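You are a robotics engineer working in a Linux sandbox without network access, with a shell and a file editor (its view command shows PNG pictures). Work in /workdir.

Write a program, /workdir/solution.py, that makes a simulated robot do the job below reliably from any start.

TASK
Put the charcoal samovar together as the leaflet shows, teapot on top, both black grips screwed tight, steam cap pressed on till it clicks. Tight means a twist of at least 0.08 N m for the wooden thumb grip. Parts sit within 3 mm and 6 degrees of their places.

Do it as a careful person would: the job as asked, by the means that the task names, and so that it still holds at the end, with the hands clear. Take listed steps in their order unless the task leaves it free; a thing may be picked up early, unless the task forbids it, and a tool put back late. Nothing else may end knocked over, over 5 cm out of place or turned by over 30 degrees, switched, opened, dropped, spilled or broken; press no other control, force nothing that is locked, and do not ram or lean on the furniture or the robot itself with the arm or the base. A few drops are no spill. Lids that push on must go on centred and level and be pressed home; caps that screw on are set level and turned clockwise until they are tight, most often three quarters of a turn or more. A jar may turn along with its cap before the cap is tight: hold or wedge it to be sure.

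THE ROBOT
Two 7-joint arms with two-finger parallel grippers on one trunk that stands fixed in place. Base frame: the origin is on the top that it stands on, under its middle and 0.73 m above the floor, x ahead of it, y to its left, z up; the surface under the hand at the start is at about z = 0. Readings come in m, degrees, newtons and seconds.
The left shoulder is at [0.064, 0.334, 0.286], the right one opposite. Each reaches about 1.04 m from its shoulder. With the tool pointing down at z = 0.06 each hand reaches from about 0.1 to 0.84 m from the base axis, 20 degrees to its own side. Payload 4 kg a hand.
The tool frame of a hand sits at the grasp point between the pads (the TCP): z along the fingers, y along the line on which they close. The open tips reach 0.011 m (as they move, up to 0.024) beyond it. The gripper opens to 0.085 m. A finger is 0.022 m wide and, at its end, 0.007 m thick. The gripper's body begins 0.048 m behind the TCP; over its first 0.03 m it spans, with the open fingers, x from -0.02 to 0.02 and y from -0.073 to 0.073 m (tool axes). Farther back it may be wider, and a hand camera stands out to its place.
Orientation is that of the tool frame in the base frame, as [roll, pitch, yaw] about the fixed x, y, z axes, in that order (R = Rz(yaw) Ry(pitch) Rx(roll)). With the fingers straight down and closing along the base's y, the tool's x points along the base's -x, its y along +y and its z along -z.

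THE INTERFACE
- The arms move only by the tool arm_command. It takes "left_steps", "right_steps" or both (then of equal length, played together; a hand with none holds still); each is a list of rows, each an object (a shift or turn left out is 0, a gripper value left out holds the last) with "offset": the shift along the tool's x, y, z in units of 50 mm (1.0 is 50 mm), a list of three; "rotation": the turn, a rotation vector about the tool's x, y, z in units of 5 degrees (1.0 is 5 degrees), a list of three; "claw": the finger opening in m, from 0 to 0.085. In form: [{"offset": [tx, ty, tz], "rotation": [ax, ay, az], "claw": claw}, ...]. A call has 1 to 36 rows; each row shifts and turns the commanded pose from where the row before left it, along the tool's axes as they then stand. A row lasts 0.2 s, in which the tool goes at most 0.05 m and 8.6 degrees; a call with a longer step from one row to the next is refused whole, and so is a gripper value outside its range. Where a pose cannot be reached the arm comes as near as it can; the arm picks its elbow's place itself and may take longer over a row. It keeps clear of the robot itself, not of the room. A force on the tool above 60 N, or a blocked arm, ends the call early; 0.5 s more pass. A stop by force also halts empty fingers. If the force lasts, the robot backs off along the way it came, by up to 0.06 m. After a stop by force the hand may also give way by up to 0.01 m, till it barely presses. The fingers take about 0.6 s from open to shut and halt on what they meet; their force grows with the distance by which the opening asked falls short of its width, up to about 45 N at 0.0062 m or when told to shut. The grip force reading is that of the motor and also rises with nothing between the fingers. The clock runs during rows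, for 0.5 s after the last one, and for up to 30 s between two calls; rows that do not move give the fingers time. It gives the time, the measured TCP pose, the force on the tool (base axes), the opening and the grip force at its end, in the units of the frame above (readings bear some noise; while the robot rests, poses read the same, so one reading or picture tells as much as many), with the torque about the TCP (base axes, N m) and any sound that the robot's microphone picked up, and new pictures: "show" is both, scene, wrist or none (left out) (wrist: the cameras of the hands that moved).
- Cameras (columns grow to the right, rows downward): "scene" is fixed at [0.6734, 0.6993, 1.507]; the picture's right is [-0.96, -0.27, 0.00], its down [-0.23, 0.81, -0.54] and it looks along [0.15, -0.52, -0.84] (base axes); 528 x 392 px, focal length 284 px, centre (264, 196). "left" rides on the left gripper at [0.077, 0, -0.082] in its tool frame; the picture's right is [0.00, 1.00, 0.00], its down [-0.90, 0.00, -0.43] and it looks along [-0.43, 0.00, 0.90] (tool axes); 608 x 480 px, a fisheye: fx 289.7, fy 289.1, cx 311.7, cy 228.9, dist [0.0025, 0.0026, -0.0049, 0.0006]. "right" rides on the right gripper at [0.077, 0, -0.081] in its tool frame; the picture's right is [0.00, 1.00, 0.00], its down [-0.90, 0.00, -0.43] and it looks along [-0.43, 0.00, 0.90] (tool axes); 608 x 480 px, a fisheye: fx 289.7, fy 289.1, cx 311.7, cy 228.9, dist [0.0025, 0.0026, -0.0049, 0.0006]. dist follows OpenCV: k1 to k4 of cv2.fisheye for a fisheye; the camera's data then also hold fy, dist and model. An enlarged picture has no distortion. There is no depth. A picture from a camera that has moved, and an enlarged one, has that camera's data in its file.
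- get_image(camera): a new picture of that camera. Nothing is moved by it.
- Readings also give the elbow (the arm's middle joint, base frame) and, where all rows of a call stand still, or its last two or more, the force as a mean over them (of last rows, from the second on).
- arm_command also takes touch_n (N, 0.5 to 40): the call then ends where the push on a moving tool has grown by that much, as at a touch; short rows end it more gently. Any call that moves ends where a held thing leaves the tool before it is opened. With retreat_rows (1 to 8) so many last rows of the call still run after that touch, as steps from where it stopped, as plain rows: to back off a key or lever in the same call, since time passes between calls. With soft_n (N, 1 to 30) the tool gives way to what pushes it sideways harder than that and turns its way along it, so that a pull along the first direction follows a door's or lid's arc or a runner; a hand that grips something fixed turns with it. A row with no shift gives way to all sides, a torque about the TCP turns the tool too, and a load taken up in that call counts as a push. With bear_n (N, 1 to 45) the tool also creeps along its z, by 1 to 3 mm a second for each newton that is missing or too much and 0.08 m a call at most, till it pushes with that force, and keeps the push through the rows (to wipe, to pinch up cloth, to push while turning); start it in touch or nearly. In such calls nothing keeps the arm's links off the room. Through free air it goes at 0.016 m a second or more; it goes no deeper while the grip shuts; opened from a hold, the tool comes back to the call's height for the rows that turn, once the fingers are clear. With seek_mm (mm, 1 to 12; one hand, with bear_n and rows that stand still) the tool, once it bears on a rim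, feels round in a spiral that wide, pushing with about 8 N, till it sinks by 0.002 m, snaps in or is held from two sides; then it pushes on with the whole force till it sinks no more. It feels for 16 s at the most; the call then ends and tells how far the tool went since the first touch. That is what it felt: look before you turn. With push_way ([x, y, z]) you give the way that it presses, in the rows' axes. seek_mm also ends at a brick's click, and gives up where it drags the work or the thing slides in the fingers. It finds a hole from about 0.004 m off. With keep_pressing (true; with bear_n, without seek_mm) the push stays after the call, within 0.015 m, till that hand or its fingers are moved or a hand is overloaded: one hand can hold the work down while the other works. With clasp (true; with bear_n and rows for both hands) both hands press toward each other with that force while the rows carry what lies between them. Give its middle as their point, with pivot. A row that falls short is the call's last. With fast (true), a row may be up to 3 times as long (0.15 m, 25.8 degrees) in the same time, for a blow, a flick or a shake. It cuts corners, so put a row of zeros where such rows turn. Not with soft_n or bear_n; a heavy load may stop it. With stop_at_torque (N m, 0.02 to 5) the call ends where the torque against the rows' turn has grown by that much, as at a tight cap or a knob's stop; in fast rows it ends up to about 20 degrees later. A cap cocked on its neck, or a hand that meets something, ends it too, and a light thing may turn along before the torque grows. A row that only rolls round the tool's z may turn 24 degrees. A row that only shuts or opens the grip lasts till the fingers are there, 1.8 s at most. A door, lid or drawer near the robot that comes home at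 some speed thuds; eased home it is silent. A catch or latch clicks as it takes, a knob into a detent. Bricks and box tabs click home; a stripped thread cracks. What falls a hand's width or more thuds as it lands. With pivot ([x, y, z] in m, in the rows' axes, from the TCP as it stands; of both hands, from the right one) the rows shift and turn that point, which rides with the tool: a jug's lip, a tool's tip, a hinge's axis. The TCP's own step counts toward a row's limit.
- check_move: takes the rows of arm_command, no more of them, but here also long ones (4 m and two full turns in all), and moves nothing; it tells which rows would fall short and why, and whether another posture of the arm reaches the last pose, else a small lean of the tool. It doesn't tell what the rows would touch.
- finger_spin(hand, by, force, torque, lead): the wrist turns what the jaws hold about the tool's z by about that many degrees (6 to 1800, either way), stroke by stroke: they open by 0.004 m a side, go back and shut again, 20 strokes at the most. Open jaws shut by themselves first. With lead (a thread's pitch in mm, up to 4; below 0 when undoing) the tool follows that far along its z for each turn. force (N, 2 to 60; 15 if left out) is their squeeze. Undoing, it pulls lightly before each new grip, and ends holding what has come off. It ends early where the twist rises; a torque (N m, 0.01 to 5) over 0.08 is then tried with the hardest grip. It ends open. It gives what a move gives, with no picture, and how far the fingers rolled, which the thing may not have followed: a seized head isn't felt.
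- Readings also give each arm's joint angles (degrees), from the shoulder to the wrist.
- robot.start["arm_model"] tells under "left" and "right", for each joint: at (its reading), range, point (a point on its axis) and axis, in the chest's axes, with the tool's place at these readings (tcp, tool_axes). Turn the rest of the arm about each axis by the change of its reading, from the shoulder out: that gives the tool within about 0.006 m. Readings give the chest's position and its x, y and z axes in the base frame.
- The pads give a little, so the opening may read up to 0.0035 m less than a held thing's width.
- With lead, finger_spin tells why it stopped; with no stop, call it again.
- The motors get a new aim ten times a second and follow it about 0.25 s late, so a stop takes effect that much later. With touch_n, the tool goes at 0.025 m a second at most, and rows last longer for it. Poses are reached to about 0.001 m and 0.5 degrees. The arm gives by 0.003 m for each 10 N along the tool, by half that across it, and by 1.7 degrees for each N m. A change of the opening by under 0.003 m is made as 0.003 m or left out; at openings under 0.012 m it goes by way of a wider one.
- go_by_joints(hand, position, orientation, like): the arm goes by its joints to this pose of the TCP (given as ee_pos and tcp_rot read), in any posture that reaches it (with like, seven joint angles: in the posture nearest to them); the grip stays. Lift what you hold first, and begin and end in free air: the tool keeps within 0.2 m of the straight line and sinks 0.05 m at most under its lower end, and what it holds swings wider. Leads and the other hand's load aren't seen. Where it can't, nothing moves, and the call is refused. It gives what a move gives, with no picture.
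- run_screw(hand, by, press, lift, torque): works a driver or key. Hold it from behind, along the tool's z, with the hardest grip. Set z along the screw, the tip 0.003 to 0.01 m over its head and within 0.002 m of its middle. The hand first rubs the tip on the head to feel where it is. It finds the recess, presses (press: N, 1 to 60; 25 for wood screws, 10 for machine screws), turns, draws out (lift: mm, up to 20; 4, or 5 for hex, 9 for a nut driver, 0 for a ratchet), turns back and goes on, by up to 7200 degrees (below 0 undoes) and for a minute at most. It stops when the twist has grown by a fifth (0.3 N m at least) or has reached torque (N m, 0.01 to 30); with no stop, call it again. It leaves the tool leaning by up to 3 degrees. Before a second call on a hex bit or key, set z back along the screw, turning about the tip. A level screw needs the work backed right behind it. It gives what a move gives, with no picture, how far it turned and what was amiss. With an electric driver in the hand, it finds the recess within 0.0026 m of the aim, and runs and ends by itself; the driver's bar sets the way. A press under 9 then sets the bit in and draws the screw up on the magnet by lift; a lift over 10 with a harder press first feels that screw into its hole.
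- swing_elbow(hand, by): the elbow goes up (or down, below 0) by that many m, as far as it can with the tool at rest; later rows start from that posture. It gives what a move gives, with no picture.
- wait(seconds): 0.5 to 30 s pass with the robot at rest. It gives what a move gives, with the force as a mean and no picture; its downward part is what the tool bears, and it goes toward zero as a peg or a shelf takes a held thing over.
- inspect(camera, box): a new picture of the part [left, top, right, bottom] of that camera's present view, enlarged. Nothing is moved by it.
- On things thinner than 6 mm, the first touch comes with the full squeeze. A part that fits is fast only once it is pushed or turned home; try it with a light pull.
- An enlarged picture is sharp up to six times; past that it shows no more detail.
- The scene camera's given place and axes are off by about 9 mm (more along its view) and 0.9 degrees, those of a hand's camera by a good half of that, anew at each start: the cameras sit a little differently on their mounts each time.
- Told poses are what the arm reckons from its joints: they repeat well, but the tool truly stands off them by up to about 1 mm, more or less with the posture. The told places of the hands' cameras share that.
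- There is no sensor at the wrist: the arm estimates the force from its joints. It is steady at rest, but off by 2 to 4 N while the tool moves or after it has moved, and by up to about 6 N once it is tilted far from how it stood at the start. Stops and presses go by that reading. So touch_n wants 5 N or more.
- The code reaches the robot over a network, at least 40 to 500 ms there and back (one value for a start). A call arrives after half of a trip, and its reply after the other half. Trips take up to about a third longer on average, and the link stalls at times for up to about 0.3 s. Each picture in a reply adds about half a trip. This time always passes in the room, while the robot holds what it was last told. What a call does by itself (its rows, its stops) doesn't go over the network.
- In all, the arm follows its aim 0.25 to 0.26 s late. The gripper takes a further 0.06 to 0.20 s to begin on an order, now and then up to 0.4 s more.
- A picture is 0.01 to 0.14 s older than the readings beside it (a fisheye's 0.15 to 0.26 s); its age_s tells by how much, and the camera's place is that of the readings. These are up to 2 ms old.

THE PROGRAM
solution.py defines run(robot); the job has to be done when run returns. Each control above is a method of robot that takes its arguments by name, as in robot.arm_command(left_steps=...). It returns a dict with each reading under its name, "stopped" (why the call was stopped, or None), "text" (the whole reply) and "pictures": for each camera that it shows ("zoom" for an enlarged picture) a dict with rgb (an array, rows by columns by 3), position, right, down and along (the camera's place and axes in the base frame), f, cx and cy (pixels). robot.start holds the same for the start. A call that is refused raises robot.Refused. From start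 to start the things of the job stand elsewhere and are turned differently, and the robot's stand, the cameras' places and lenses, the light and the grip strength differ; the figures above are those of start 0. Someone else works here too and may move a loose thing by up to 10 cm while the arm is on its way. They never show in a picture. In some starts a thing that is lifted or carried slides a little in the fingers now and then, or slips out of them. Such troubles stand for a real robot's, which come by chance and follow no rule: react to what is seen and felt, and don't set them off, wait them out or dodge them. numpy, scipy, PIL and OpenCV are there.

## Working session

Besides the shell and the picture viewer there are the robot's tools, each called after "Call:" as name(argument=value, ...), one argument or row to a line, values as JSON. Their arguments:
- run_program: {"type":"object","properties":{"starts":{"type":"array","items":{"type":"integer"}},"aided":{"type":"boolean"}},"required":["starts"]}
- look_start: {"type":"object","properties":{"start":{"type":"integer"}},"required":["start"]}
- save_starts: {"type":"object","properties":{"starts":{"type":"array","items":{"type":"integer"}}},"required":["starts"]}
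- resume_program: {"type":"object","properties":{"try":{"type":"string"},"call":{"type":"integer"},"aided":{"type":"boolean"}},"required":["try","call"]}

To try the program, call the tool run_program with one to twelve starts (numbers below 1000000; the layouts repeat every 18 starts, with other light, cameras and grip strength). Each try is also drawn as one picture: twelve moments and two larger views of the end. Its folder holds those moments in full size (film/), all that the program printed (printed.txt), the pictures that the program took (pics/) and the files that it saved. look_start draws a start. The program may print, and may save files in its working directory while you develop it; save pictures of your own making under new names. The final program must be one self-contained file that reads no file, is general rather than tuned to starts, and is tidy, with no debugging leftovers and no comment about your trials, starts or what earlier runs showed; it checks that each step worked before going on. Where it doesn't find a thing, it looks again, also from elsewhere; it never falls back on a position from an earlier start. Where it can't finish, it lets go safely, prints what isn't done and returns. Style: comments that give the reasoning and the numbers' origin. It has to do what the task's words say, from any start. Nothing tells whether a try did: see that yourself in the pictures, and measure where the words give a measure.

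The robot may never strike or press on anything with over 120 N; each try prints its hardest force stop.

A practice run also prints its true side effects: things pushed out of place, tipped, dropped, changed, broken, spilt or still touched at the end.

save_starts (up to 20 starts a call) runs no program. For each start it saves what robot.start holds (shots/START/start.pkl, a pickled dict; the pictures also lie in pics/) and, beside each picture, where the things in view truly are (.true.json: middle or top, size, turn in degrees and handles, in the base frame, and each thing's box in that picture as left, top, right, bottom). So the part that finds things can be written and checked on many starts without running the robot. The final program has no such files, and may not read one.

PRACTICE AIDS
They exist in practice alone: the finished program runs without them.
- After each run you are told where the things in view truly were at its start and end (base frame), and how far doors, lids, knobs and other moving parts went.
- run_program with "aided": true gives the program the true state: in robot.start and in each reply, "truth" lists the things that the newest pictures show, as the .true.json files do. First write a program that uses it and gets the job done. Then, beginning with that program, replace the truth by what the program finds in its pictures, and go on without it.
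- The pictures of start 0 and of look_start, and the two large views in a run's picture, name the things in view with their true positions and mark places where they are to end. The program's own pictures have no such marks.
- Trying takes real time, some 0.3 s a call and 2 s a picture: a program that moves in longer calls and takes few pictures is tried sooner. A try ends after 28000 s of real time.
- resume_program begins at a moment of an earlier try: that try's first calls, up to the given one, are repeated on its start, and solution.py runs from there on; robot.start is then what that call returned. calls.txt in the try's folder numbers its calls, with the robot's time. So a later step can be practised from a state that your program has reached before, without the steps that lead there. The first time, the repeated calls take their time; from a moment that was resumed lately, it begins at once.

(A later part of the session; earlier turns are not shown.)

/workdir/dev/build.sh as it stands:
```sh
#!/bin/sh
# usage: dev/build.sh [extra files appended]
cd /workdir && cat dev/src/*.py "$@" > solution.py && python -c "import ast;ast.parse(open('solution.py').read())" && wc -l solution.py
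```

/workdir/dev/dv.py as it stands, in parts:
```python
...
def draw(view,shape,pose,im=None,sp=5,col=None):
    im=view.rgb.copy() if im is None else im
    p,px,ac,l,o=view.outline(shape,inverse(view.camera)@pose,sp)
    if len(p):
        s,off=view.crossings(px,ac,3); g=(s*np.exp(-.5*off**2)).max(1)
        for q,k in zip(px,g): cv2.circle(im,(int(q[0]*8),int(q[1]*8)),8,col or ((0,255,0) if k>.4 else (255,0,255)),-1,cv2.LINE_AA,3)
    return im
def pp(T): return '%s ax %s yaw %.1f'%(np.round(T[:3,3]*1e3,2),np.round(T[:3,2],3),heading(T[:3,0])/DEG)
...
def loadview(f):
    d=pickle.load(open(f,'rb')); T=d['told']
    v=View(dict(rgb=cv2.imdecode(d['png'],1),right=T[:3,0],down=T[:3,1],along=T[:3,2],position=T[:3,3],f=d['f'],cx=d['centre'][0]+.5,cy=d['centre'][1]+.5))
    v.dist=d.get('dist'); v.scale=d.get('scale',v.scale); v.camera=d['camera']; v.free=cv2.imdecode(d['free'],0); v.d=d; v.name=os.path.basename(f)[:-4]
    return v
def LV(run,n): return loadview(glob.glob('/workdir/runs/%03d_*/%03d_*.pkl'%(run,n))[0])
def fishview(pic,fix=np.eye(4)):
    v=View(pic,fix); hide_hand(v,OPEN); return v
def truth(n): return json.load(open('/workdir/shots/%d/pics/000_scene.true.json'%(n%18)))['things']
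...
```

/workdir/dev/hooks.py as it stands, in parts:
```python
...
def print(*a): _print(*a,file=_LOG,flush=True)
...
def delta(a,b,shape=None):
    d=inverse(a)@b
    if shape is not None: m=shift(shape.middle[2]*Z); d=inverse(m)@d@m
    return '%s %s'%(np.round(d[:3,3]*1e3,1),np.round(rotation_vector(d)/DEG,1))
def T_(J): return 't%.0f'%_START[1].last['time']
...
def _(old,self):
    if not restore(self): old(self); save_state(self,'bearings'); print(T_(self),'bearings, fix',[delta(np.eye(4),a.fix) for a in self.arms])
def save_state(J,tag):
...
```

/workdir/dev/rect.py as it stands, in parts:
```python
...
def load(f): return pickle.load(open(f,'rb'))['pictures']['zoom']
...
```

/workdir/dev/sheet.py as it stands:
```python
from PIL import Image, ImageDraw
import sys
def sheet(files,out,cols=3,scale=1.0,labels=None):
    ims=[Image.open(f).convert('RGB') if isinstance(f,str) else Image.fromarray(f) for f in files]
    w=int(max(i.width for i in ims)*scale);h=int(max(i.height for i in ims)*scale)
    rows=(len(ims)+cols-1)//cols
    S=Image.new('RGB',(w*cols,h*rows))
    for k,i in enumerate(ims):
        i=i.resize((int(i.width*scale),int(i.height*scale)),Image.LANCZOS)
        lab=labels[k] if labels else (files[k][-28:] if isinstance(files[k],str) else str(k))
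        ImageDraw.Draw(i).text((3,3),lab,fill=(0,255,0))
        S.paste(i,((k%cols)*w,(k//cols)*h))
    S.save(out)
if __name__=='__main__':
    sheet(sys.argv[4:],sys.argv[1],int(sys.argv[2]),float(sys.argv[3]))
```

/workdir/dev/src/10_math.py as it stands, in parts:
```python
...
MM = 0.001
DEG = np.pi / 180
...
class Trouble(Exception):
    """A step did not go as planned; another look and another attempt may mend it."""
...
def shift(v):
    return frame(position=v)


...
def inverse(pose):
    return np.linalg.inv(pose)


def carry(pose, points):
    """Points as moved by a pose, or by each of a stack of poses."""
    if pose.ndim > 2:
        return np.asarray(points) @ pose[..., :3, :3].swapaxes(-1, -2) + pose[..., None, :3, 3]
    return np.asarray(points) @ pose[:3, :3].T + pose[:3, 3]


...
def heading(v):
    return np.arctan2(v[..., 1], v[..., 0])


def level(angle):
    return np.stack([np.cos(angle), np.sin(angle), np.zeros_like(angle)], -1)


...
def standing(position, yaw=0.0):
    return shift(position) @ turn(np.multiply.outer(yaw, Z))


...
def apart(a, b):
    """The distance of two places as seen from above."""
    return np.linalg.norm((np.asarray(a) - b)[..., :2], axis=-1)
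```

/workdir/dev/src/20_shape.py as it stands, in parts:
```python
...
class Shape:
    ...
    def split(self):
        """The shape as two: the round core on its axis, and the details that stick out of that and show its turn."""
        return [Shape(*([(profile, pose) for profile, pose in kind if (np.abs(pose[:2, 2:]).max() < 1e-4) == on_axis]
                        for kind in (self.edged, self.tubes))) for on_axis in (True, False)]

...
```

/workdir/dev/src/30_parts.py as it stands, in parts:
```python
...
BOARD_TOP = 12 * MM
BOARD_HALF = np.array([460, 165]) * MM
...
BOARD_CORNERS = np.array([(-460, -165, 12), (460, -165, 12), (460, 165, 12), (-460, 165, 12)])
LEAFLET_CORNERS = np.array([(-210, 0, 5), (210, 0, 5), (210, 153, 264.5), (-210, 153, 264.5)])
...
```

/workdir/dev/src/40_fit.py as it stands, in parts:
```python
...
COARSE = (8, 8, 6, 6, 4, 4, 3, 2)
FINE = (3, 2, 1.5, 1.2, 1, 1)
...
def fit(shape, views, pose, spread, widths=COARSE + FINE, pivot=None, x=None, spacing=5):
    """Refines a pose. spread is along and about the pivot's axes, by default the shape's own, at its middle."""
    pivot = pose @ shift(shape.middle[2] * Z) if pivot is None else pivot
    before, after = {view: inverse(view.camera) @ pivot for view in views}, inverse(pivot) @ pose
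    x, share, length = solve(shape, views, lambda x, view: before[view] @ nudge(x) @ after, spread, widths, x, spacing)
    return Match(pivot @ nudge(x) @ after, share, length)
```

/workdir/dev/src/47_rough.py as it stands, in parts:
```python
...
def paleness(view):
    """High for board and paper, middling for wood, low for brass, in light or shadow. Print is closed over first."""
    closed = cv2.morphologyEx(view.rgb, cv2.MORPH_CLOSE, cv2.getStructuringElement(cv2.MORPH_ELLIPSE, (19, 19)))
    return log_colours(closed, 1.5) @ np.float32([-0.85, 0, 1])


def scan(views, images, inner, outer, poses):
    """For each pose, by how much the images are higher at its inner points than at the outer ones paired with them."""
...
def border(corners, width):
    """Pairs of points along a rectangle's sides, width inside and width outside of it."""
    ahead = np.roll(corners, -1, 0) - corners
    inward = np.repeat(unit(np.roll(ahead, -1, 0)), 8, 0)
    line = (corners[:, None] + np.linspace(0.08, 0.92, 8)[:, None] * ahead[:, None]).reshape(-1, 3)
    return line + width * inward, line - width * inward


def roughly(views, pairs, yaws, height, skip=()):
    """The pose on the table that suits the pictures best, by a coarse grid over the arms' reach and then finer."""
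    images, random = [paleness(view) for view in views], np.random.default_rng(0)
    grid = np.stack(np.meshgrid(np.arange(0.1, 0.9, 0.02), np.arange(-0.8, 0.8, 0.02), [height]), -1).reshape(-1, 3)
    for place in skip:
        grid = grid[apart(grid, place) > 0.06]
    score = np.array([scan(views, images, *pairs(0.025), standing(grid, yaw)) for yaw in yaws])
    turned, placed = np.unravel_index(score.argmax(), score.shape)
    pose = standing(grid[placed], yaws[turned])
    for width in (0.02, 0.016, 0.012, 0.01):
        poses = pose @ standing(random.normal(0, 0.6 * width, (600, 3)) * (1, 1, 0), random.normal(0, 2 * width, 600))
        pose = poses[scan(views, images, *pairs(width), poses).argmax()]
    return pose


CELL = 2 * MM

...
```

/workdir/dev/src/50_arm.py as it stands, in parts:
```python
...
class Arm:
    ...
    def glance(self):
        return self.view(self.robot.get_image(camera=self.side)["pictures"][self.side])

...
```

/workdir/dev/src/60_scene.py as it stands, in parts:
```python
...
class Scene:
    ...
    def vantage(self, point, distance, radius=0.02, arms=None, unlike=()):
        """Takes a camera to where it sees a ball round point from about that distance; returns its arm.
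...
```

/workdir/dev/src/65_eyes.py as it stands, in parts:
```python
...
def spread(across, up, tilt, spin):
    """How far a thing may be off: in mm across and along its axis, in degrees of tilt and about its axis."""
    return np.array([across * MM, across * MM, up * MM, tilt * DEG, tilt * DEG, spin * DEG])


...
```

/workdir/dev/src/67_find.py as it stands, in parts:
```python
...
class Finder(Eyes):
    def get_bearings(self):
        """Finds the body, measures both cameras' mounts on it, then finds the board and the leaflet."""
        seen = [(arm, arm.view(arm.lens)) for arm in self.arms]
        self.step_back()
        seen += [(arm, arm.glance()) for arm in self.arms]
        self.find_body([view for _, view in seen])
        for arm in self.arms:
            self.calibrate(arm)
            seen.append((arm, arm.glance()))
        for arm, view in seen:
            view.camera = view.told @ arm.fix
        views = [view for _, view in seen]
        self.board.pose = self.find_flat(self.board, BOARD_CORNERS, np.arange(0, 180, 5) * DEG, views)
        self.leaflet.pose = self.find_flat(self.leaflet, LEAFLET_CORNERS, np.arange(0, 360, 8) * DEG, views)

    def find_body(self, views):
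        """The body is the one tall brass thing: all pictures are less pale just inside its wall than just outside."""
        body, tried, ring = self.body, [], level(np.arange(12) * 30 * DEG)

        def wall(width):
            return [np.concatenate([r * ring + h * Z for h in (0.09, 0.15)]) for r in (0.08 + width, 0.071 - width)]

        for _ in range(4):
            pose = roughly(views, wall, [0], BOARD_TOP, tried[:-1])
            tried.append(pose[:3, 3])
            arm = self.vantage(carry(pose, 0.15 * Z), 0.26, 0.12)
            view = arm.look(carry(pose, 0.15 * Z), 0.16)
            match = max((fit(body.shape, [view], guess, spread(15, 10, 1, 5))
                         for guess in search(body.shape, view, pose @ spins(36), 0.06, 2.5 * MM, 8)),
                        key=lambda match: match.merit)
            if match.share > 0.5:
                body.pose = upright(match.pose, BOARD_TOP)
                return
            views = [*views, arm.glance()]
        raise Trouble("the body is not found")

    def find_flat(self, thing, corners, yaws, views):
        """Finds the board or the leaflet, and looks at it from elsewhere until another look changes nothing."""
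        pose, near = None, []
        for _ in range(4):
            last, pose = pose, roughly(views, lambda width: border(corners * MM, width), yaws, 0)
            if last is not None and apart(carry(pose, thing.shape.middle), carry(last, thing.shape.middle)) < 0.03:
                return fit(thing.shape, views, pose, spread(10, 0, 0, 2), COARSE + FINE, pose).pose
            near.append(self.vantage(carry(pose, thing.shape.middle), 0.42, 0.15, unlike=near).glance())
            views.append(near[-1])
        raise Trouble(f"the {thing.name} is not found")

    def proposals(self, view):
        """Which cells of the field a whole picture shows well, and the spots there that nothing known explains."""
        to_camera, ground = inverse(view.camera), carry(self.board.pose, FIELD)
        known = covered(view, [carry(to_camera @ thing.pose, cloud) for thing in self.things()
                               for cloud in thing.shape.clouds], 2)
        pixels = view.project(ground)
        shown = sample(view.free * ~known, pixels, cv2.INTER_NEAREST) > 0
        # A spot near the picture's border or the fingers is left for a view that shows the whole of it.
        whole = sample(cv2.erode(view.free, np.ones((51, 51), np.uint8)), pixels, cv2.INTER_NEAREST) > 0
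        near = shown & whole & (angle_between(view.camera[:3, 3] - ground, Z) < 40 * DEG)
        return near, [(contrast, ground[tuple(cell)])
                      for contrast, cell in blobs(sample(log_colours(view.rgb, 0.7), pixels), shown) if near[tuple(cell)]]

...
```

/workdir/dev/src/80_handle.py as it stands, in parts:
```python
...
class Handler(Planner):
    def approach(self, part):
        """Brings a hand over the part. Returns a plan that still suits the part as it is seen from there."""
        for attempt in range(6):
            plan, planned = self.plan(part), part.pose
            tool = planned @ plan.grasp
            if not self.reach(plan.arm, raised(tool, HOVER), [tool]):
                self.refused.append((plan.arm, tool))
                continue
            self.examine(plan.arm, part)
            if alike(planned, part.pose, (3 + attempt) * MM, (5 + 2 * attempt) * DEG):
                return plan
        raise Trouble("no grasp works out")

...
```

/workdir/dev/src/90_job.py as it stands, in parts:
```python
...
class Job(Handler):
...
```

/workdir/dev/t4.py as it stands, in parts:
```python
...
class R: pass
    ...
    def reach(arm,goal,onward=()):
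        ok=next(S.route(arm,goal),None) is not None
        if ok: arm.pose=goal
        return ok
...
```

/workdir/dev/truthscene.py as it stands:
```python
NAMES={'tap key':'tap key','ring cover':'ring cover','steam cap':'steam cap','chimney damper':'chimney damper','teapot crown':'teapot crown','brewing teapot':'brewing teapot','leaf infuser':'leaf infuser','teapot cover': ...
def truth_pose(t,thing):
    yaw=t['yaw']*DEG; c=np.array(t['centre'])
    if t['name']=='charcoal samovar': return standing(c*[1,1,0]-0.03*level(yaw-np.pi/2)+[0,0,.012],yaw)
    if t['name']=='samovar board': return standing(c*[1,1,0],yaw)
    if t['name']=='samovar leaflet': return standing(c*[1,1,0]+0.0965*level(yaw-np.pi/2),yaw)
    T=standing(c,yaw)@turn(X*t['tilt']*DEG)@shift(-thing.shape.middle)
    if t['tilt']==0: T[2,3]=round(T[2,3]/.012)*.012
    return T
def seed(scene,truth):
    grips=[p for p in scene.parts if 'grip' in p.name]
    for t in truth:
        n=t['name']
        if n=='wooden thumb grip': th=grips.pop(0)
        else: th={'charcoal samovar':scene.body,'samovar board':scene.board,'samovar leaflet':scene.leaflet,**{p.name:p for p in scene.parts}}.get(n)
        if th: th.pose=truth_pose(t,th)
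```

View /workdir/viz/a.png

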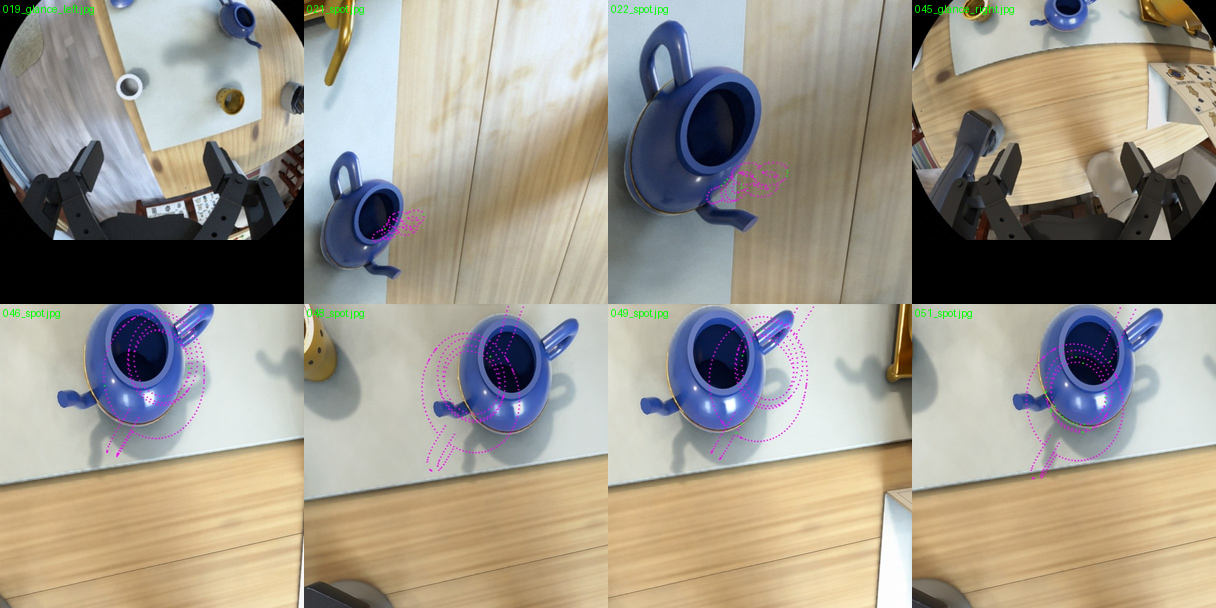

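```bash
cd /workdir && cat dev/dv.py; cat dev/t4.py; cat runs/018_start7/calls.txt | head -60 | cut -c1-160
```

```text
import pickle,sys,glob,json,time,os
sys.path.insert(0,'/workdir/dev')
from sheet import sheet
for _f in sorted(glob.glob('/workdir/dev/src/*.py')): exec(compile(open(_f).read(),_f,'exec'))
np.set_printoptions(precision=4, suppress=True, linewidth=200)
def loadpic(f): return pickle.load(open(f,'rb'))['pictures']['zoom']
def draw(view,shape,pose,im=None,sp=5,col=None):
    im=view.rgb.copy() if im is None else im
    p,px,ac,l,o=view.outline(shape,inverse(view.camera)@pose,sp)
    if len(p):
        s,off=view.crossings(px,ac,3); g=(s*np.exp(-.5*off**2)).max(1)
        for q,k in zip(px,g): cv2.circle(im,(int(q[0]*8),int(q[1]*8)),8,col or ((0,255,0) if k>.4 else (255,0,255)),-1,cv2.LINE_AA,3)
    return im
def pp(T): return '%s ax %s yaw %.1f'%(np.round(T[:3,3]*1e3,2),np.round(T[:3,2],3),heading(T[:3,0])/DEG)
def tri(obs):
    A=np.zeros((3,3));b=np.zeros(3)
    for v,u in obs:
        d=unit(v.camera[:3,:3]@np.r_[(np.array(u)-v.centre)/v.f,1]); M=np.eye(3)-np.outer(d,d); A+=M; b+=M@v.camera[:3,3]
    return np.linalg.solve(A,b)
def loadview(f):
    d=pickle.load(open(f,'rb')); T=d['told']
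    v=View(dict(rgb=cv2.imdecode(d['png'],1),right=T[:3,0],down=T[:3,1],along=T[:3,2],position=T[:3,3],f=d['f'],cx=d['centre'][0]+.5,cy=d['centre'][1]+.5))
    v.dist=d.get('dist'); v.scale=d.get('scale',v.scale); v.camera=d['camera']; v.free=cv2.imdecode(d['free'],0); v.d=d; v.name=os.path.basename(f)[:-4]
    return v
def LV(run,n): return loadview(glob.glob('/workdir/runs/%03d_*/%03d_*.pkl'%(run,n))[0])
def fishview(pic,fix=np.eye(4)):
    v=View(pic,fix); hide_hand(v,OPEN); return v
def truth(n): return json.load(open('/workdir/shots/%d/pics/000_scene.true.json'%(n%18)))['things']
exec(open('/workdir/dev/truthscene.py').read())
exec(open('dev/dv.py').read())
class R: pass
for n in map(int,sys.argv[1:]):
    r=R(); r.start=pickle.load(open('shots/%d/start.pkl'%n,'rb')); t0=time.time()
    S=Job(r); seed(S,truth(n))
    for a in S.arms: a.pose=a.home
    if S.leaflet.pose is None: S.leaflet.pose=dict(pickle.load(open(sorted(glob.glob('runs/01[67]_start%d/*spot.pkl'%n))[0],'rb'))['things'])['leaflet']
    odd=set()
    for name,(P,_) in pickle.load(open('viz/odd.pkl','rb')).get(n,{}).items():
        th=S.peg if name=='peg' else min((p for p in S.parts if p.name[-7:]==name[-7:]),key=lambda p:apart(p.middle,P[:3,3])); th.pose=P if is_flat(P) else raised(P,-min(0,carry(P,th.shape.cloud)[:,2].min())); odd.add(th)
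    print('start',n,'%.1f'%(time.time()-t0))
    def reach(arm,goal,onward=()):
        ok=next(S.route(arm,goal),None) is not None
        if ok: arm.pose=goal
        return ok
    S.reach=reach
    for p in S.parts:
        for k in range(4*(p in odd or 'ALL' in os.environ)):
            t0=time.time()
            try: pl=S.plan(p)
            except Trouble as e: print('  ',p.name,e); break
            a=pl.arm; T=p.pose@pl.grasp; tip=carry(pl.grasp,[0,0,tip_reach(pl.width)])*1e3
            a.pose=a.home; a.opening=OPEN; r1=reach(a,raised(T,HOVER))
            a.pose=raised(T,HOVER); a.load=p; a.held=inverse(pl.grasp); a.opening=pl.width
            G=S.tool_for(a,pl.target); over=raised(G,pl.target.entry+.015); side=''
            if pl.target.is_seat:
                mouth=carry(p.seats()[0],p.entry*Z)
                try: S.stop_beside(a,over,mouth,p.shape.high[1]+4*MM); side='side %s sl %.0f'%(np.round((inverse(over)@a.pose)[:3,3]*100),angle_between((a.pose@MOUNT)[:3,3]-mouth,Z)/DEG)
                except Trouble: side='NO SIDE'
            r2=reach(a,over)
            print('   %-14s %-5s c %.2f w %.0f lean %3.0f->%3.0f tip %s %s %s routes %d%d %.1fs'%(p.name[-14:],a.side,pl.cost,pl.width*1e3,lean_of(T)/DEG,lean_of(G)/DEG,np.round(tip,0),'seat' if pl.target.is_seat else 'REST %s'%np.round(G[:2,3],2),side,r1,r2,time.time()-t0))
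            p.pose=raised(G@a.held,-pl.target.drop); a.load=None; a.pose=a.home
            if pl.target.is_seat: break
        p.pose=p.seats()[0]
1 6.4 s arm_command
2 15.9 s go_by_joints
3 18.3 s arm_command
4 27.4 s go_by_joints
5 27.5 s get_image
6 27.7 s get_image
7 28.1 s check_move
8 31.3 s arm_command
9 31.4 s inspect
10 32.4 s check_move
11 35.6 s arm_command
12 35.8 s check_move
13 42.0 s arm_command
14 42.1 s inspect
15 42.7 s check_move
16 46.5 s arm_command
17 46.6 s inspect
18 47.1 s check_move
19 49.4 s arm_command
20 49.5 s inspect
21 50.0 s check_move
22 54.0 s arm_command
23 54.1 s inspect
24 54.6 s get_image
25 54.9 s check_move
26 59.5 s arm_command
27 59.6 s check_move
28 63.0 s arm_command
29 63.1 s inspect
30 63.6 s check_move
31 67.6 s arm_command
32 67.7 s inspect
33 68.2 s check_move
34 70.2 s arm_command
35 70.3 s inspect
36 70.7 s check_move
37 74.7 s arm_command
38 74.8 s inspect
39 75.3 s get_image
40 78.2 s check_move
41 81.1 s arm_command
42 81.2 s get_image
43 88.1 s check_move
44 90.7 s arm_command
45 90.8 s get_image
46 95.2 s check_move
47 99.2 s arm_command
48 99.4 s get_image
49 99.8 s inspect
50 101.4 s inspect
51 102.1 s inspect
52 107.0 s inspect
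53 107.6 s inspect
54 112.3 s check_move
55 115.9 s arm_command
56 116.1 s check_move
57 119.9 s arm_command
58 120.0 s get_image
59 120.5 s inspect
60 121.1 s inspect
```

```bash
cd /workdir && cat > dev/t20.py <<'E'
exec(open('dev/dv.py').read())
v=LV(18,21)
for n,p in v.d['things']: print(n,pp(p))
class R: pass
r=R(); r.start=pickle.load(open('shots/7/start.pkl','rb')); S=Job(r); seed(S,truth(7))
for t in (S.body,S.board,S.leaflet): print('true',t.name,pp(t.pose))
ims=[]
for k in (1,2,7,12,13,14):
    g=LV(18,k); im=g.rgb.copy()
    for n,p in v.d['things']:
        if n in('leaflet','board'): im=draw(g,getattr(S,n).shape,p,im,col=(255,0,0))
    ims.append(im)
sheet(ims,'viz/a.png',3,0.7)
E
OMP_NUM_THREADS=1 python dev/t20.py
```

```text
samovar body [ 507.15 -176.14   12.  ] ax [0. 0. 1.] yaw -140.7
ring cover [ 635.31 -306.62   12.  ] ax [0. 0. 1.] yaw 133.1
chimney damper [ 673.53 -468.03   12.  ] ax [ 0. -0.  1.] yaw 0.1
teapot crown [236.52 138.6   12.  ] ax [ 0. -0.  1.] yaw 0.8
leaflet [239.63 -47.24   0.  ] ax [0. 0. 1.] yaw -46.7
post [0. 0. 0.] ax [0. 0. 1.] yaw 0.0
post [ 62.4 334.8   0. ] ax [0. 0. 1.] yaw 0.0
post [  56.8 -334.4    0. ] ax [0. 0. 1.] yaw 0.0
board [515.61 -97.89   0.  ] ax [0. 0. 1.] yaw 133.1
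true samovar body [ 506.88 -175.31   12.  ] ax [0. 0. 1.] yaw -141.0
true board [515. -97.   0.] ax [0. 0. 1.] yaw 133.0
true leaflet [ 520.92 -411.97    0.  ] ax [0. 0. 1.] yaw 130.0
```

View /workdir/viz/a.png

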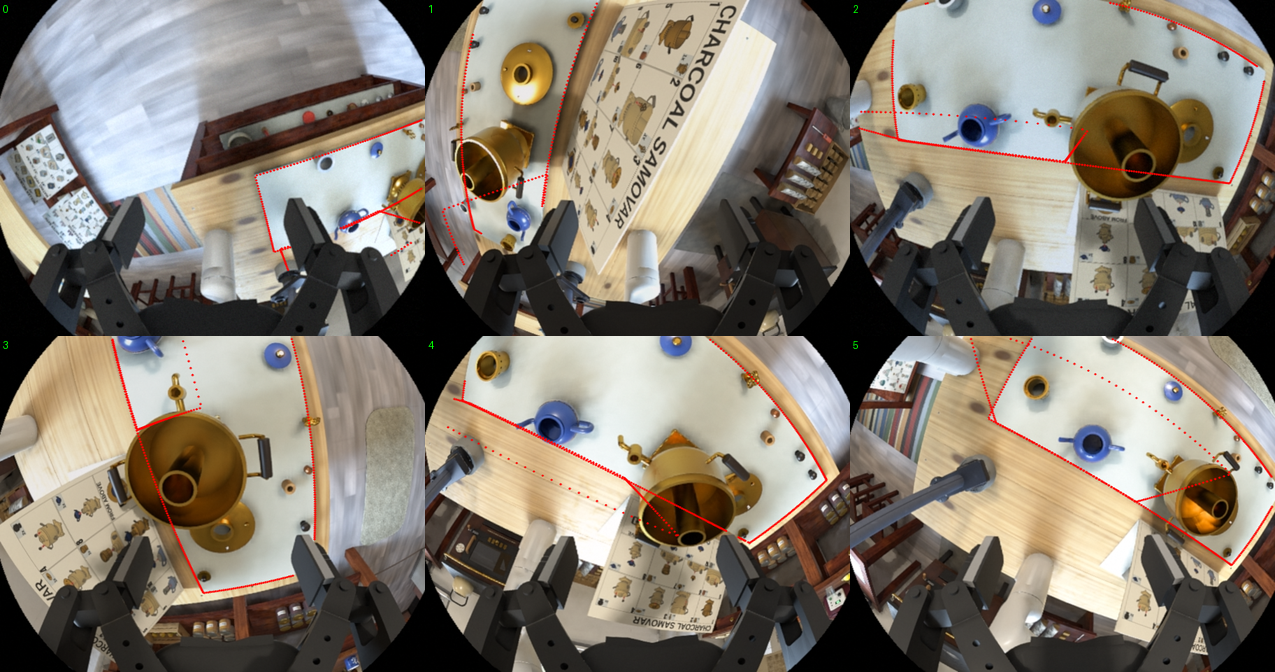

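```bash
cd /workdir && cat > dev/t21.py <<'E'
exec(open('dev/dv.py').read())
class R: pass
for n in range(18):
    if n==14: continue
    T={t['name']:t for t in truth(n)}
    B=truth_pose(T['samovar board'],None); S=truth_pose(T['charcoal samovar'],None)
    s=inverse(B)@S
    out='%2d body %s %.0f'%(n,np.round(s[:2,3]*1e3),heading(s[:3,0])/DEG)
    if 'samovar leaflet' in T:
        L=inverse(B)@truth_pose(T['samovar leaflet'],None); out+=' leaflet %s %.0f'%(np.round(L[:2,3]*1e3),heading(L[:3,0])/DEG)
    print(out,'board',np.round(B[:2,3],2),T['samovar board']['yaw'])
E
OMP_NUM_THREADS=1 python dev/t21.py; ls runs; ls runs/017_start3 | head -30; ls dev
```

```text
 0 body [-0. 64.] 0 leaflet [-160.  270.] 12 board [ 0.48 -0.08] 135.0
 1 body [20. 71.] 101 leaflet [-288.  238.] 1 board [ 0.49 -0.  ] 132.0
 2 body [-33. -33.] 90 leaflet [-234.  266.] 10 board [ 0.46 -0.04] 135.0
 3 body [ 1. 64.] -0 leaflet [-347.  219.] -6 board [ 0.45 -0.02] 137.0
 4 body [-63.  17.] 85 leaflet [-307.  229.] 3 board [ 0.44 -0.04] 136.0
 5 body [-20. -34.] -2 leaflet [-313.  299.] 14 board [ 0.46 -0.03] 134.0
 6 body [  7. -41.] -89 leaflet [-312.  251.] 10 board [ 0.46 -0.05] 135.0
 7 body [-52.  59.] 86 leaflet [-234.  210.] -3 board [ 0.52 -0.1 ] 133.0
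 8 body [ 1. 64.] 0 leaflet [-269.  278.] -6 board [ 0.45 -0.04] 134.0
 9 body [-18.  16.] 171 leaflet [-264.  233.] -1 board [ 0.47 -0.05] 136.0
10 body [37.  1.] -72 leaflet [-334.  274.] 11 board [ 0.46 -0.03] 136.0
11 body [-21.  14.] -3 leaflet [-340.  285.] -7 board [ 0.45 -0.04] 134.0
12 body [-52.  26.] 90 board [ 0.46 -0.04] 135.0
13 body [-0. 64.] 0 leaflet [-309.  285.] -1 board [ 0.46 -0.04] 135.0
15 body [-8. 36.] 76 leaflet [-264.  234.] 6 board [ 0.44 -0.02] 135.0
16 body [ -9. -47.] 179 leaflet [-287.  285.] -17 board [ 0.49 -0.02] 137.0
17 body [-1. 65.] 0 leaflet [-272.  278.] 18 board [ 0.46 -0.04] 133.0
002_start1
003_start0
004_start7
005_start0
006_start11
007_start11
008_start29
009_start0
009_start8
010_start11
011_start0
012_start11
013_start11
014_start11
015_start2
015_start3
016_start2
016_start3
017_start1
017_start10
017_start12
017_start13
017_start17
017_start4
017_start5
017_start8
017_start9
018_start7
build.sh
dim.py
dv.py
e1.py
e2.py
e3.py
e4.py
e5.py
e6.py
e7.py
e8.py
hooks.py
k.py
models0.py
rect.py
resume.sh
sheet.py
src
t1.py
t10.py
t11.py
t12.py
t13.py
t14.py
t15.py
t16.py
t17.py
t2.py
t20.py
t21.py
t3.py
t4.py
t5.py
t6.py
t7.py
t8.py
t9.py
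tab.py
truthscene.py
xlib.pyls: cannot access 'runs/017_start3': No such file or directory
```

```bash
cd /workdir && python - <<'E'
import re
p='dev/src/47_rough.py'; s=open(p).read()
old=s[s.index('def roughly'):s.index('CELL = 2 * MM')]
new='''def table_poses(yaws, height=0.0):
    """A coarse grid of poses over the part of the table that the arms can reach."""
    grid = np.stack(np.meshgrid(np.arange(0.1, 0.9, 0.02), np.arange(-0.8, 0.8, 0.02), [height]), -1).reshape(-1, 3)
    return (shift(grid)[:, None] @ standing((0, 0, 0), np.array(yaws) * DEG)).reshape(-1, 4, 4)


def roughly(views, pairs, poses):
    """That one of the poses which suits the pictures best, refined by ever smaller random steps."""
    images, random = [paleness(view) for view in views], np.random.default_rng(0)
    batches = np.array_split(poses, len(poses) // 4000 + 1)
    pose = poses[np.concatenate([scan(views, images, *pairs(0.025), batch) for batch in batches]).argmax()]
    for width in (0.02, 0.016, 0.012, 0.01):
        poses = pose @ standing(random.normal(0, 0.6 * width, (600, 3)) * (1, 1, 0), random.normal(0, 2 * width, 600))
        pose = poses[scan(views, images, *pairs(width), poses).argmax()]
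    return pose


'''
s=s.replace(old,new); open(p,'w').write(s)
p='dev/src/67_find.py'; s=open(p).read()
s=s.replace('''        self.board.pose = self.find_flat(self.board, BOARD_CORNERS, np.arange(0, 180, 5) * DEG, views)
        self.leaflet.pose = self.find_flat(self.leaflet, LEAFLET_CORNERS, np.arange(0, 360, 8) * DEG, views)
''','''        poses = table_poses(range(0, 180, 5))
        bears_body = (np.abs(carry(inverse(poses), [self.body.pose[:3, 3]])[:, 0, :2]) < BOARD_HALF).all(1)
        self.find_flat(self.board, BOARD_CORNERS, poses[bears_body], views)
        # The leaflet stands to be read: behind one of the board's edges, and facing the board.
        poses = table_poses(range(0, 360, 6))
        ahead, foot = (np.abs(carry(inverse(self.board.pose) @ poses, [(0, -d, 0)])[:, 0, :2]) for d in (0.25, 0))
        self.find_flat(self.leaflet, LEAFLET_CORNERS, poses[(ahead < BOARD_HALF).all(1) & (foot > BOARD_HALF).any(1)], views)
''')
s=s.replace('''        body, tried, ring = self.body, [], level(np.arange(12) * 30 * DEG)
''','''        body, poses, ring = self.body, table_poses([0], BOARD_TOP), level(np.arange(12) * 30 * DEG)
''')
s=s.replace('''        for _ in range(4):
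            pose = roughly(views, wall, [0], BOARD_TOP, tried[:-1])
            tried.append(pose[:3, 3])
''','''        for attempt in range(6):
            pose = roughly(views, wall, poses)
''')
s=s.replace('''            views = [*views, arm.glance()]
        raise''','''            views = [*views, arm.glance()]
            if attempt % 2:  # each place gets two looks
                poses = poses[apart(poses[:, :3, 3], pose[:3, 3]) > 0.06]
        raise''')
s=s.replace('def find_flat(self, thing, corners, yaws, views):','def find_flat(self, thing, corners, poses, views):')
s=s.replace('roughly(views, lambda width: border(corners * MM, width), yaws, 0)','roughly(views, lambda width: border(corners * MM, width), poses)')
open(p,'w').write(s)
E
cat > dev/t22.py <<'E'
exec(open('dev/dv.py').read())
class R: pass
for d in sorted(glob.glob('runs/01[6-9]_*')):
    n=int(d.split('start')[1]); r=R(); r.start=pickle.load(open('shots/%d/start.pkl'%(n%18),'rb')); S=Job(r); seed(S,truth(n))
    fs=sorted(glob.glob(d+'/*glance*.pkl'))[:4]
    views=[fishview(r.start['pictures'][s]) for s in('left','right')]+[loadview(f) for f in fs]
    t0=time.time()
    poses = table_poses(range(0, 180, 5))
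    bears_body = (np.abs(carry(inverse(poses), [S.body.pose[:3, 3]])[:, 0, :2]) < BOARD_HALF).all(1)
    B=roughly(views, lambda width: border(BOARD_CORNERS * MM, width), poses[bears_body])
    mb=fit(S.board.shape, views, B, spread(10, 0, 0, 2), COARSE + FINE, B)
    poses = table_poses(range(0, 360, 6))
    ahead, foot = (np.abs(carry(inverse(mb.pose) @ poses, [(0, -d, 0)])[:, 0, :2]) for d in (0.25, 0))
    P=poses[(ahead < BOARD_HALF).all(1) & (foot > BOARD_HALF).any(1)]
    pairs=lambda width: border(LEAFLET_CORNERS * MM, width)
    L=roughly(views, pairs, P); ml=fit(S.leaflet.shape, views, L, spread(10, 0, 0, 2), COARSE + FINE, L)
    L2=roughly(views, pairs, P[apart(P[:,:3,3],L[:3,3])>0.2]); m2=fit(S.leaflet.shape, views, L2, spread(10, 0, 0, 2), COARSE + FINE, L2)
    im=[paleness(v) for v in views]; sc=scan(views,im,*pairs(.01),np.array([L,L2]))
    e=lambda A,T:'%s %.0f'%(np.round((inverse(T)@A)[:2,3]*1e3),heading((inverse(T)@A)[:3,0])/DEG) if T is not None else pp(A)
    print(d[5:],'board',e(mb.pose,S.board.pose),'%.2f'%mb.share,'leaf',e(ml.pose,S.leaflet.pose),'%.2f %.0f'%ml[1:],'2nd %.2f %.0f'%m2[1:],sc.round(2),'%.1fs'%(time.time()-t0))
E
OMP_NUM_THREADS=1 python dev/t22.py
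```

```text
016_start2 board [3. 2.] 0 0.52 leaf [ 0. -1.] 1 0.53 1653 2nd 0.05 137 [0.67 0.22] 2.2s
016_start3 board [9. 0.] -1 0.39 leaf [7. 1.] 0 0.72 1879 2nd 0.08 209 [0.55 0.28] 2.2s
017_start1 board [ 1. -1.] 0 0.52 leaf [-2. -2.] -1 0.46 1507 2nd 0.07 126 [0.55 0.22] 2.2s
017_start10 board [0. 1.] 0 0.57 leaf [-2. -0.] 0 0.68 1947 2nd 0.06 152 [0.71 0.2 ] 2.1s
017_start12 board [-2.  1.] 0 0.45 leaf [ 536.39 -470.17    0.  ] ax [0. 0. 1.] yaw 138.3 0.66 1717 2nd 0.08 187 [0.58 0.22] 2.1s
017_start13 board [2. 1.] -0 0.42 leaf [-0.  7.] -0 0.45 1116 2nd 0.07 179 [0.45 0.24] 2.0s
017_start17 board [9. 6.] 0 0.29 leaf [-5.  8.] 0 0.39 982 2nd 0.06 156 [0.43 0.2 ] 2.3s
017_start4 board [ 3. -6.] 1 0.26 leaf [-1.  1.] 1 0.35 970 2nd 0.07 168 [0.63 0.25] 2.4s
017_start5 board [-3.  5.] 1 0.40 leaf [-3.  4.] 0 0.40 839 2nd 0.07 134 [0.47 0.23] 2.2s
017_start8 board [-7.  1.] 1 0.35 leaf [ -9. -53.] -31 0.08 231 2nd 0.06 79 [0.32 0.25] 2.3s
017_start9 board [-7.  1.] -0 0.38 leaf [-3. -6.] -0 0.48 1449 2nd 0.12 363 [0.56 0.26] 2.2s
018_start7 board [ 0. -0.] 0 0.55 leaf [-0.  0.] 0 0.51 1499 2nd 0.05 92 [0.3  0.21] 2.4s
```

```bash
cd /workdir && python - <<'E'
p='dev/src/67_find.py'; s=open(p).read()
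old=s[s.index('        pose, near = None, []'):s.index('    def proposals')]
new='''        last, near = np.full(3, np.inf), []
        for _ in range(8):
            pose = roughly(views, lambda width: border(corners * MM, width), poses)
            match = fit(thing.shape, views, pose, spread(10, 0, 0, 2), COARSE + FINE, pose)
            middle = carry(match.pose, thing.shape.middle)
            if apart(middle, last) < 0.03:
                # Whole pictures meet 0.3 to 0.7 of the outline at the right place, and about 0.1 at a wrong one.
                if match.share > 0.2:
                    thing.pose = match.pose
                    return
                poses = poses[apart(carry(poses, [thing.shape.middle])[:, 0], middle) > 0.05]
            last, near = middle, [self.vantage(middle, 0.42, 0.15, unlike=near).glance()]
            views += near
        raise Trouble(f"the {thing.name} is not found")

'''
s=s.replace(old,new); open(p,'w').write(s)
p='dev/hooks.py'; s=open(p).read()
s=s.replace("""print(T_(self),'bearings, fix',[delta(np.eye(4),a.fix) for a in self.arms])""","""print(T_(self),'bearings, fix',[delta(np.eye(4),a.fix) for a in self.arms],[delta(truth_pose(t,None),th.pose) for th in (self.board,self.leaflet) for t in _START[0].get('truth',()) if t['name']=='samovar '+th.name])""")
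open(p,'w').write(s)
E
dev/build.sh dev/truthscene.py dev/hooks.py
```

```text
1935 solution.py
```

Call:
run_program(
  starts=[7],
  aided=true,
)

```text
start 7: the program ran to its end; ended at 3440 s after 3203 calls; force stops 0; side effects: none; picture: runs/019_start7/film.png
truly, at the start (base frame, m): charcoal samovar middle [0.488, -0.152, 0.112], turned -141.0 degrees; tap key middle [0.658, -0.022, 0.042], turned -120.0 degrees; ring cover middle [0.636, -0.306, 0.025], turned 133.0 degrees; chimney damper middle [0.673, -0.468, 0.025], turned 66.0 degrees; teapot crown middle [0.235, 0.14, 0.035], turned -166.0 degrees; brewing teapot middle [0.315, -0.023, 0.045], turned 155.0 degrees; leaf infuser middle [0.44, 0.216, 0.031], turned -135.0 degrees; teapot cover middle [0.548, 0.053, 0.027], turned 76.0 degrees; wooden thumb grip middle [0.803, -0.21, 0.025], turned 106.0 degrees; wooden thumb grip middle [0.866, -0.277, 0.025], turned 174.0 degrees; steam cap middle [0.723, -0.101, 0.021], turned -95.0 degrees; samovar leaflet middle [0.447, -0.474, 0.133], turned 130.0 degrees; samovar board middle [0.515, -0.097, 0.018], turned 133.0 degrees
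truly, at the end (base frame, m): charcoal samovar middle [0.485, -0.15, 0.112], turned -141.0 degrees; tap key middle [0.442, -0.097, 0.12], turned -136.0 degrees; ring cover middle [0.504, -0.173, 0.184], turned -139.0 degrees; chimney damper middle [0.673, -0.468, 0.025], turned 66.0 degrees; teapot crown middle [0.236, 0.14, 0.035], turned -166.0 degrees; brewing teapot middle [0.315, -0.023, 0.045], turned 155.0 degrees; leaf infuser middle [0.44, 0.216, 0.031], turned -135.0 degrees; teapot cover middle [0.548, 0.053, 0.027], turned 76.0 degrees; wooden thumb grip middle [0.463, -0.209, 0.196], turned 101.0 degrees; wooden thumb grip middle [0.546, -0.137, 0.196], turned -176.0 degrees; steam cap middle [0.469, -0.132, 0.193], turned -84.0 degrees; samovar leaflet middle [0.447, -0.474, 0.133], turned 130.0 degrees
['Not done: steam cap, chimney damper, teapot crown, brewing teapot, leaf infuser, teapot cover', 'END t3440 cpu 1151']
```

```bash
cd /workdir; wc -l runs/019_start7/log.txt; cut -c1-200 runs/019_start7/log.txt | grep -v "spot none" | sed -n '11,135p'
```

```text
1927 runs/019_start7/log.txt
t85 bearings, fix ['[ 2.6 -0.3  3.3] [-0.2 -0.3 -0.2]', '[-2.8 -1.2  3.1] [ 0.1 -0.   0.3]'] ['[-0.7  0.2  0. ] [0.  0.  0.1]', '[ 0.8 -1.5  0. ] [0.  0.  0.6]']
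  t94 016_spot FOUND apot crown 0.65 1479 | apot cover 0.40 113 TRUE [ 1. -0.  0.] tilt 0/0
  t94 017_spot FOUND ing teapot 0.65 544 TRUE [ 0.  0. -0.] tilt 0/0 dyaw -0
  t94 018_spot FOUND af infuser 0.76 899 | apot cover 0.50 252 TRUE [ 1.  1. -0.] tilt 0/0
  t115 020_spot FOUND ring cover 0.88 1719 TRUE [-0. -1. -0.] tilt 0/0 dyaw 0
  t115 021_spot FOUND ney damper 0.76 586 | peg 0.44 59 TRUE [ 1. -0. -0.] tilt 0/0
  t115 022_spot FOUND peg 0.82 510 | thumb grip 0.45 75
  t115 023_spot FOUND steam cap 0.79 267 TRUE [ 0. -0.  0.] tilt 2/0
  t115 025_spot FOUND thumb grip 0.74 309 | thumb grip 0.74 309 TRUE [ 0. -0. -0.] tilt 0/0
  t115 026_spot FOUND thumb grip 0.72 352 TRUE [ 0.  0. -0.] tilt 0/0
  t140 029_spot FOUND apot cover 0.90 813 TRUE [ 0. -0. -0.] tilt 0/0
  t140 030_spot FOUND tap key 0.60 405 TRUE [ 0. -0. -0.] tilt 0/0 dyaw -179
t140 call 73 ADVANCE tap key
t140 cpu 48 PLAN tap key right cost 2.72 w 4 lean 0 tip [-0.  0. 47.] seat
  031_examine_tap_key anew 0.68 577 d [-0.2  0.1 -0. ] [-0. -0. -0.] TRUE [-0. -0. -0.] tilt 0/0 dyaw -180
  sink False [ 0.5  0.1 -0.3] F [0.3, -0.3, 1.3] op 18.0
  032_held_tap_key sh 0.79 len 545 d [0.6 0.5 0.1] [ 0.3 -0.3 -0.4] TRUE [-0. -0. -0.] tilt 0/0 dyaw 180
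  033_samovar_body sh 0.69 len 1214 d [-0.2  0.1 -0. ] [0.  0.  0.1] TRUE [ 0.5 -0.8] 0
  034_samovar_body sh 0.59 len 2703 d [ 0.1 -0.2  0. ] [ 0.   0.  -0.1] TRUE [ 0.3 -0.7] 0
  036_held_tap_key sh 0.72 len 510 d [-0.1  0.1  0.1] [ 0.1  0.3 -0.4] TRUE [-0. -0. -0.] tilt 0/0 dyaw -179
  sink True [ 0.5  0.4 -0.5] F [-0.8, -0.1, 0.9] op 5.1
  037_tap_key sh 0.52 len 1122 d [-0.2 -0.3  0.7] [-0.   0.4  0. ] TRUE [ 1. -0. -0.] tilt 0/0 dyaw -180
  MISFIT tap key aside 0.7 up 0.3 ang 0.2
t180 call 96 ADVANCE tap key
t180 call 96 ADVANCE ring cover
t180 cpu 52 PLAN ring cover right cost 1.39 w 50 lean 0 tip [ 0.  0. 14.] seat
  039_examine_ring_cover anew 0.88 2088 d [ 0.2 -0.1  0. ] [ 0.  -0.  -0.2] TRUE [-0. -0. -0.] tilt 0/0 dyaw 0
  sink False [-0.2  0.4  0.1] F [1.0, -0.9, 0.0] op 64.3
  040_held_ring_cover sh 0.79 len 1427 d [-0.2 -0.1 -0.2] [-0.  -0.1 -0.1] TRUE [-0. -0. -0.] tilt 0/0 dyaw 0
  041_samovar_body sh 0.78 len 1140 d [-0.1 -0.  -0. ] [0.  0.  0.1] TRUE [ 0.3 -0.7] 0
  042_samovar_body sh 0.77 len 2694 d [ 0.1 -0.1  0. ] [ 0.   0.  -0.1] TRUE [ 0.1 -0.7] 0
  044_held_ring_cover sh 0.73 len 1310 d [-0.1  0.   0.1] [0.1 0.1 0.1] TRUE [ 0. -1. -0.] tilt 0/0 dyaw 0
  sink True [-0.1  0.3 -0.7] F [-0.4, 0.3, -2.7] op 50.0
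  045_ring_cover sh 0.74 len 3114 d [-0.1  0.4  0.2] [-0.1 -0.3 -0. ] TRUE [ 0.  0. -0.] tilt 0/0 dyaw 0
  MISFIT ring cover aside 0.3 up -0.5 ang 0.2
t219 call 119 ADVANCE ring cover
t219 call 119 ADVANCE left thumb grip
t219 cpu 58 PLAN left thumb grip right cost 2.42 w 23 lean 20 tip [ 2. -0. 13.] seat
  047_examine_left_thumb_grip anew 0.81 872 d [ 0.4 -0.2 -0. ] [ 0.  0. -0.]
  sink False [-0.1 -0.4 -0.5] F [0.4, -0.8, -0.6] op 37.7
  048_held_left_thumb_grip sh 0.74 len 1047 d [ 0.1  0.3 -0.1] [0.2 1.3 0.2] TRUE [ 1. -1. -1.] tilt 1/0
  049_samovar_body sh 0.64 len 108 d [-0.1  0.5 -0. ] [0.  0.  0.3] TRUE [ 0.5 -1. ] 1
  050_ring_cover sh 0.77 len 1497 d [ 0.1 -0.3  0. ] [ 0.   0.  -0.3] TRUE [ 0. -0.  0.] tilt 0/0 dyaw 0
  052_held_left_thumb_grip sh 0.74 len 1044 d [ 0.1  0.  -0.2] [-0. -0. -0.] TRUE [ 1. -1. -0.] tilt 0/1
  sink True [0.  1.4 2.5] F [-0.9, 0.5, -0.6] op 22.8
  053_left_thumb_grip sh 0.59 len 1533 d [-0.  -0.6  0.3] [-0.6 -0.4 -0. ] TRUE [ 0. -0.  0.] tilt 1/0
  MISFIT left thumb grip aside 0.7 up 2.7 ang 0.9
t252 call 142 ADVANCE left thumb grip
  sink False [ 0.1 -0.5  1. ] F [0.7, 0.2, -0.4] op 38.8
    t 333.4 right STOP  ['fingers rolled: 60.0'] F [0.8, -1.2, -0.8] op 0.0347
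    t 343.0 right STOP  ['fingers rolled: 60.0'] F [-1.5, 0.4, -0.1] op 0.0347
    t 352.4 right STOP  ['fingers rolled: 60.0'] F [0.0, 0.1, 0.4] op 0.0347
    t 368.0 right STOP the twist at the wrist rose to the torque asked for ['fingers rolled: 18.0'] F [-0.2, -0.2, -1.6] op 0.0347
    t 381.2 right STOP the twist at the wrist rose to the torque asked for ['fingers rolled: 2.0'] F [-0.1, 0.5, -0.6] op 0.034
t389 call 190 ADVANCE right thumb grip
t389 cpu 61 PLAN right thumb grip right cost 1.90 w 23 lean 10 tip [ 1.  0. 12.] seat
  055_examine_right_thumb_grip anew 0.77 857 d [ 0.4 -0.1 -0. ] [ 0.  0. -0.] TRUE [ 254.  -68. -171.] tilt 0/0
  sink False [-0.  -0.3 -0.1] F [-1.2, -0.5, 0.4] op 37.7
  056_held_right_thumb_grip sh 0.62 len 972 d [0.1 0.2 0.5] [-0.   0.2 -0. ] TRUE [ 1.  0. -1.] tilt 0/0
  057_samovar_body sh 0.69 len 264 d [ 0.8 -2.7  0. ] [ 0.   0.  -0.3] TRUE [ 1.2 -1.4] 0
  058_ring_cover sh 0.73 len 1936 d [-0.2 -0.7 -0. ] [0.  0.  0.2] TRUE [ 1. -1.  0.] tilt 0/0 dyaw -0
  060_held_right_thumb_grip sh 0.66 len 1035 d [ 0.1  0.  -0.2] [0. 0. 0.]
  sink True [ 0.3 -0.3  2. ] F [-0.9, -0.5, 0.2] op 22.8
  061_right_thumb_grip sh 0.75 len 1993 d [-0.1 -0.3  0.2] [0.9 0.3 0. ] TRUE [ 1. -0. -0.] tilt 1/0
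  MISFIT right thumb grip aside 0.4 up 2.2 ang 0.9
t422 call 213 ADVANCE right thumb grip
  sink False [ 0.6 -0.1  0. ] F [0.0, 0.1, 0.3] op 47.3
    t 520.5 right STOP  ['fingers rolled: 60.0'] F [1.0, -0.1, 0.3] op 0.0347
    t 530.2 right STOP  ['fingers rolled: 60.0'] F [1.0, 0.7, 0.1] op 0.0347
    t 539.6 right STOP  ['fingers rolled: 60.0'] F [0.5, -0.3, -0.9] op 0.0347
    t 554.7 right STOP the twist at the wrist rose to the torque asked for ['fingers rolled: 9.0'] F [-0.4, -0.1, 0.7] op 0.0347
    t 568.1 right STOP the twist at the wrist rose to the torque asked for ['fingers rolled: 2.0'] F [1.1, 0.2, 0.2] op 0.0347
t576 call 261 ADVANCE steam cap
t576 cpu 66 PLAN steam cap right cost 2.19 w 16 lean 12 tip [3. 6. 5.] seat
  063_examine_steam_cap anew 0.84 698 d [ 0.1  0.2 -0.3] [-1.9 -0.2  0.1] TRUE [ 0. -0. -0.] tilt 0/0
  sink False [ 0.3  0.  -0.3] F [0.6, 0.0, 0.2] op 30.3
  064_held_steam_cap sh 0.79 len 699 d [0.5 0.3 0.8] [ 0.1 -0.8  0. ] TRUE [ 0. -1. -0.] tilt 1/0
  065_samovar_body sh 0.59 len 192 d [-0.  -0.6 -0. ] [0. 0. 0.] TRUE [ 0.8 -0.9] 0
  066_ring_cover sh 0.72 len 1381 d [ 0.1  0.1 -0. ] [0.  0.  0.4] TRUE [ 0. -0.  0.] tilt 0/0 dyaw -0
  068_held_steam_cap sh 0.81 len 720 d [-0.1 -0.   0.1] [0.1 0.2 0.1] TRUE [ 0. -0. -0.] tilt 0/1
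  sink True [0.5 0.1 0.5] F [-0.1, 0.1, 0.7] op 16.0
  069_steam_cap sh 0.86 len 1769 d [-0.4 -0.4  1. ] [-0.2 -0.1  0. ] TRUE [-0. -0. -0.] tilt 0/0
  MISFIT steam cap aside 0.4 up 0.9 ang 0.2
t613 call 285 ADVANCE steam cap
  sink False [ 0.5 -0.5  0.4] F [-0.4, -0.6, 5.9] op 0.0
steam cap: it is no longer on the vent
t632 call 293 ADVANCE steam cap
steam cap: it is not found
t897 call 592 ADVANCE steam cap
steam cap: it is not found
t1189 call 891 ADVANCE steam cap
steam cap: it is not found
t1438 call 1159 ADVANCE steam cap
steam cap: it is not found
t1724 call 1441 ADVANCE steam cap
steam cap: it is not found
t2035 call 1755 ADVANCE steam cap
steam cap: it is not found
t2299 call 2030 ADVANCE steam cap
  unwind left
  NO REACH left [ 0.31 -0.24  0.24] [ 0.68 -1.26  1.49  1.45]
steam cap: it is not found
t2608 call 2342 ADVANCE steam cap
steam cap: it is not found
t2879 call 2629 ADVANCE steam cap
steam cap: it is not found
t3149 call 2918 ADVANCE steam cap
steam cap: it is not found
Not done: steam cap, chimney damper, teapot crown, brewing teapot, leaf infuser, teapot cover
END t3440 cpu 1151
```

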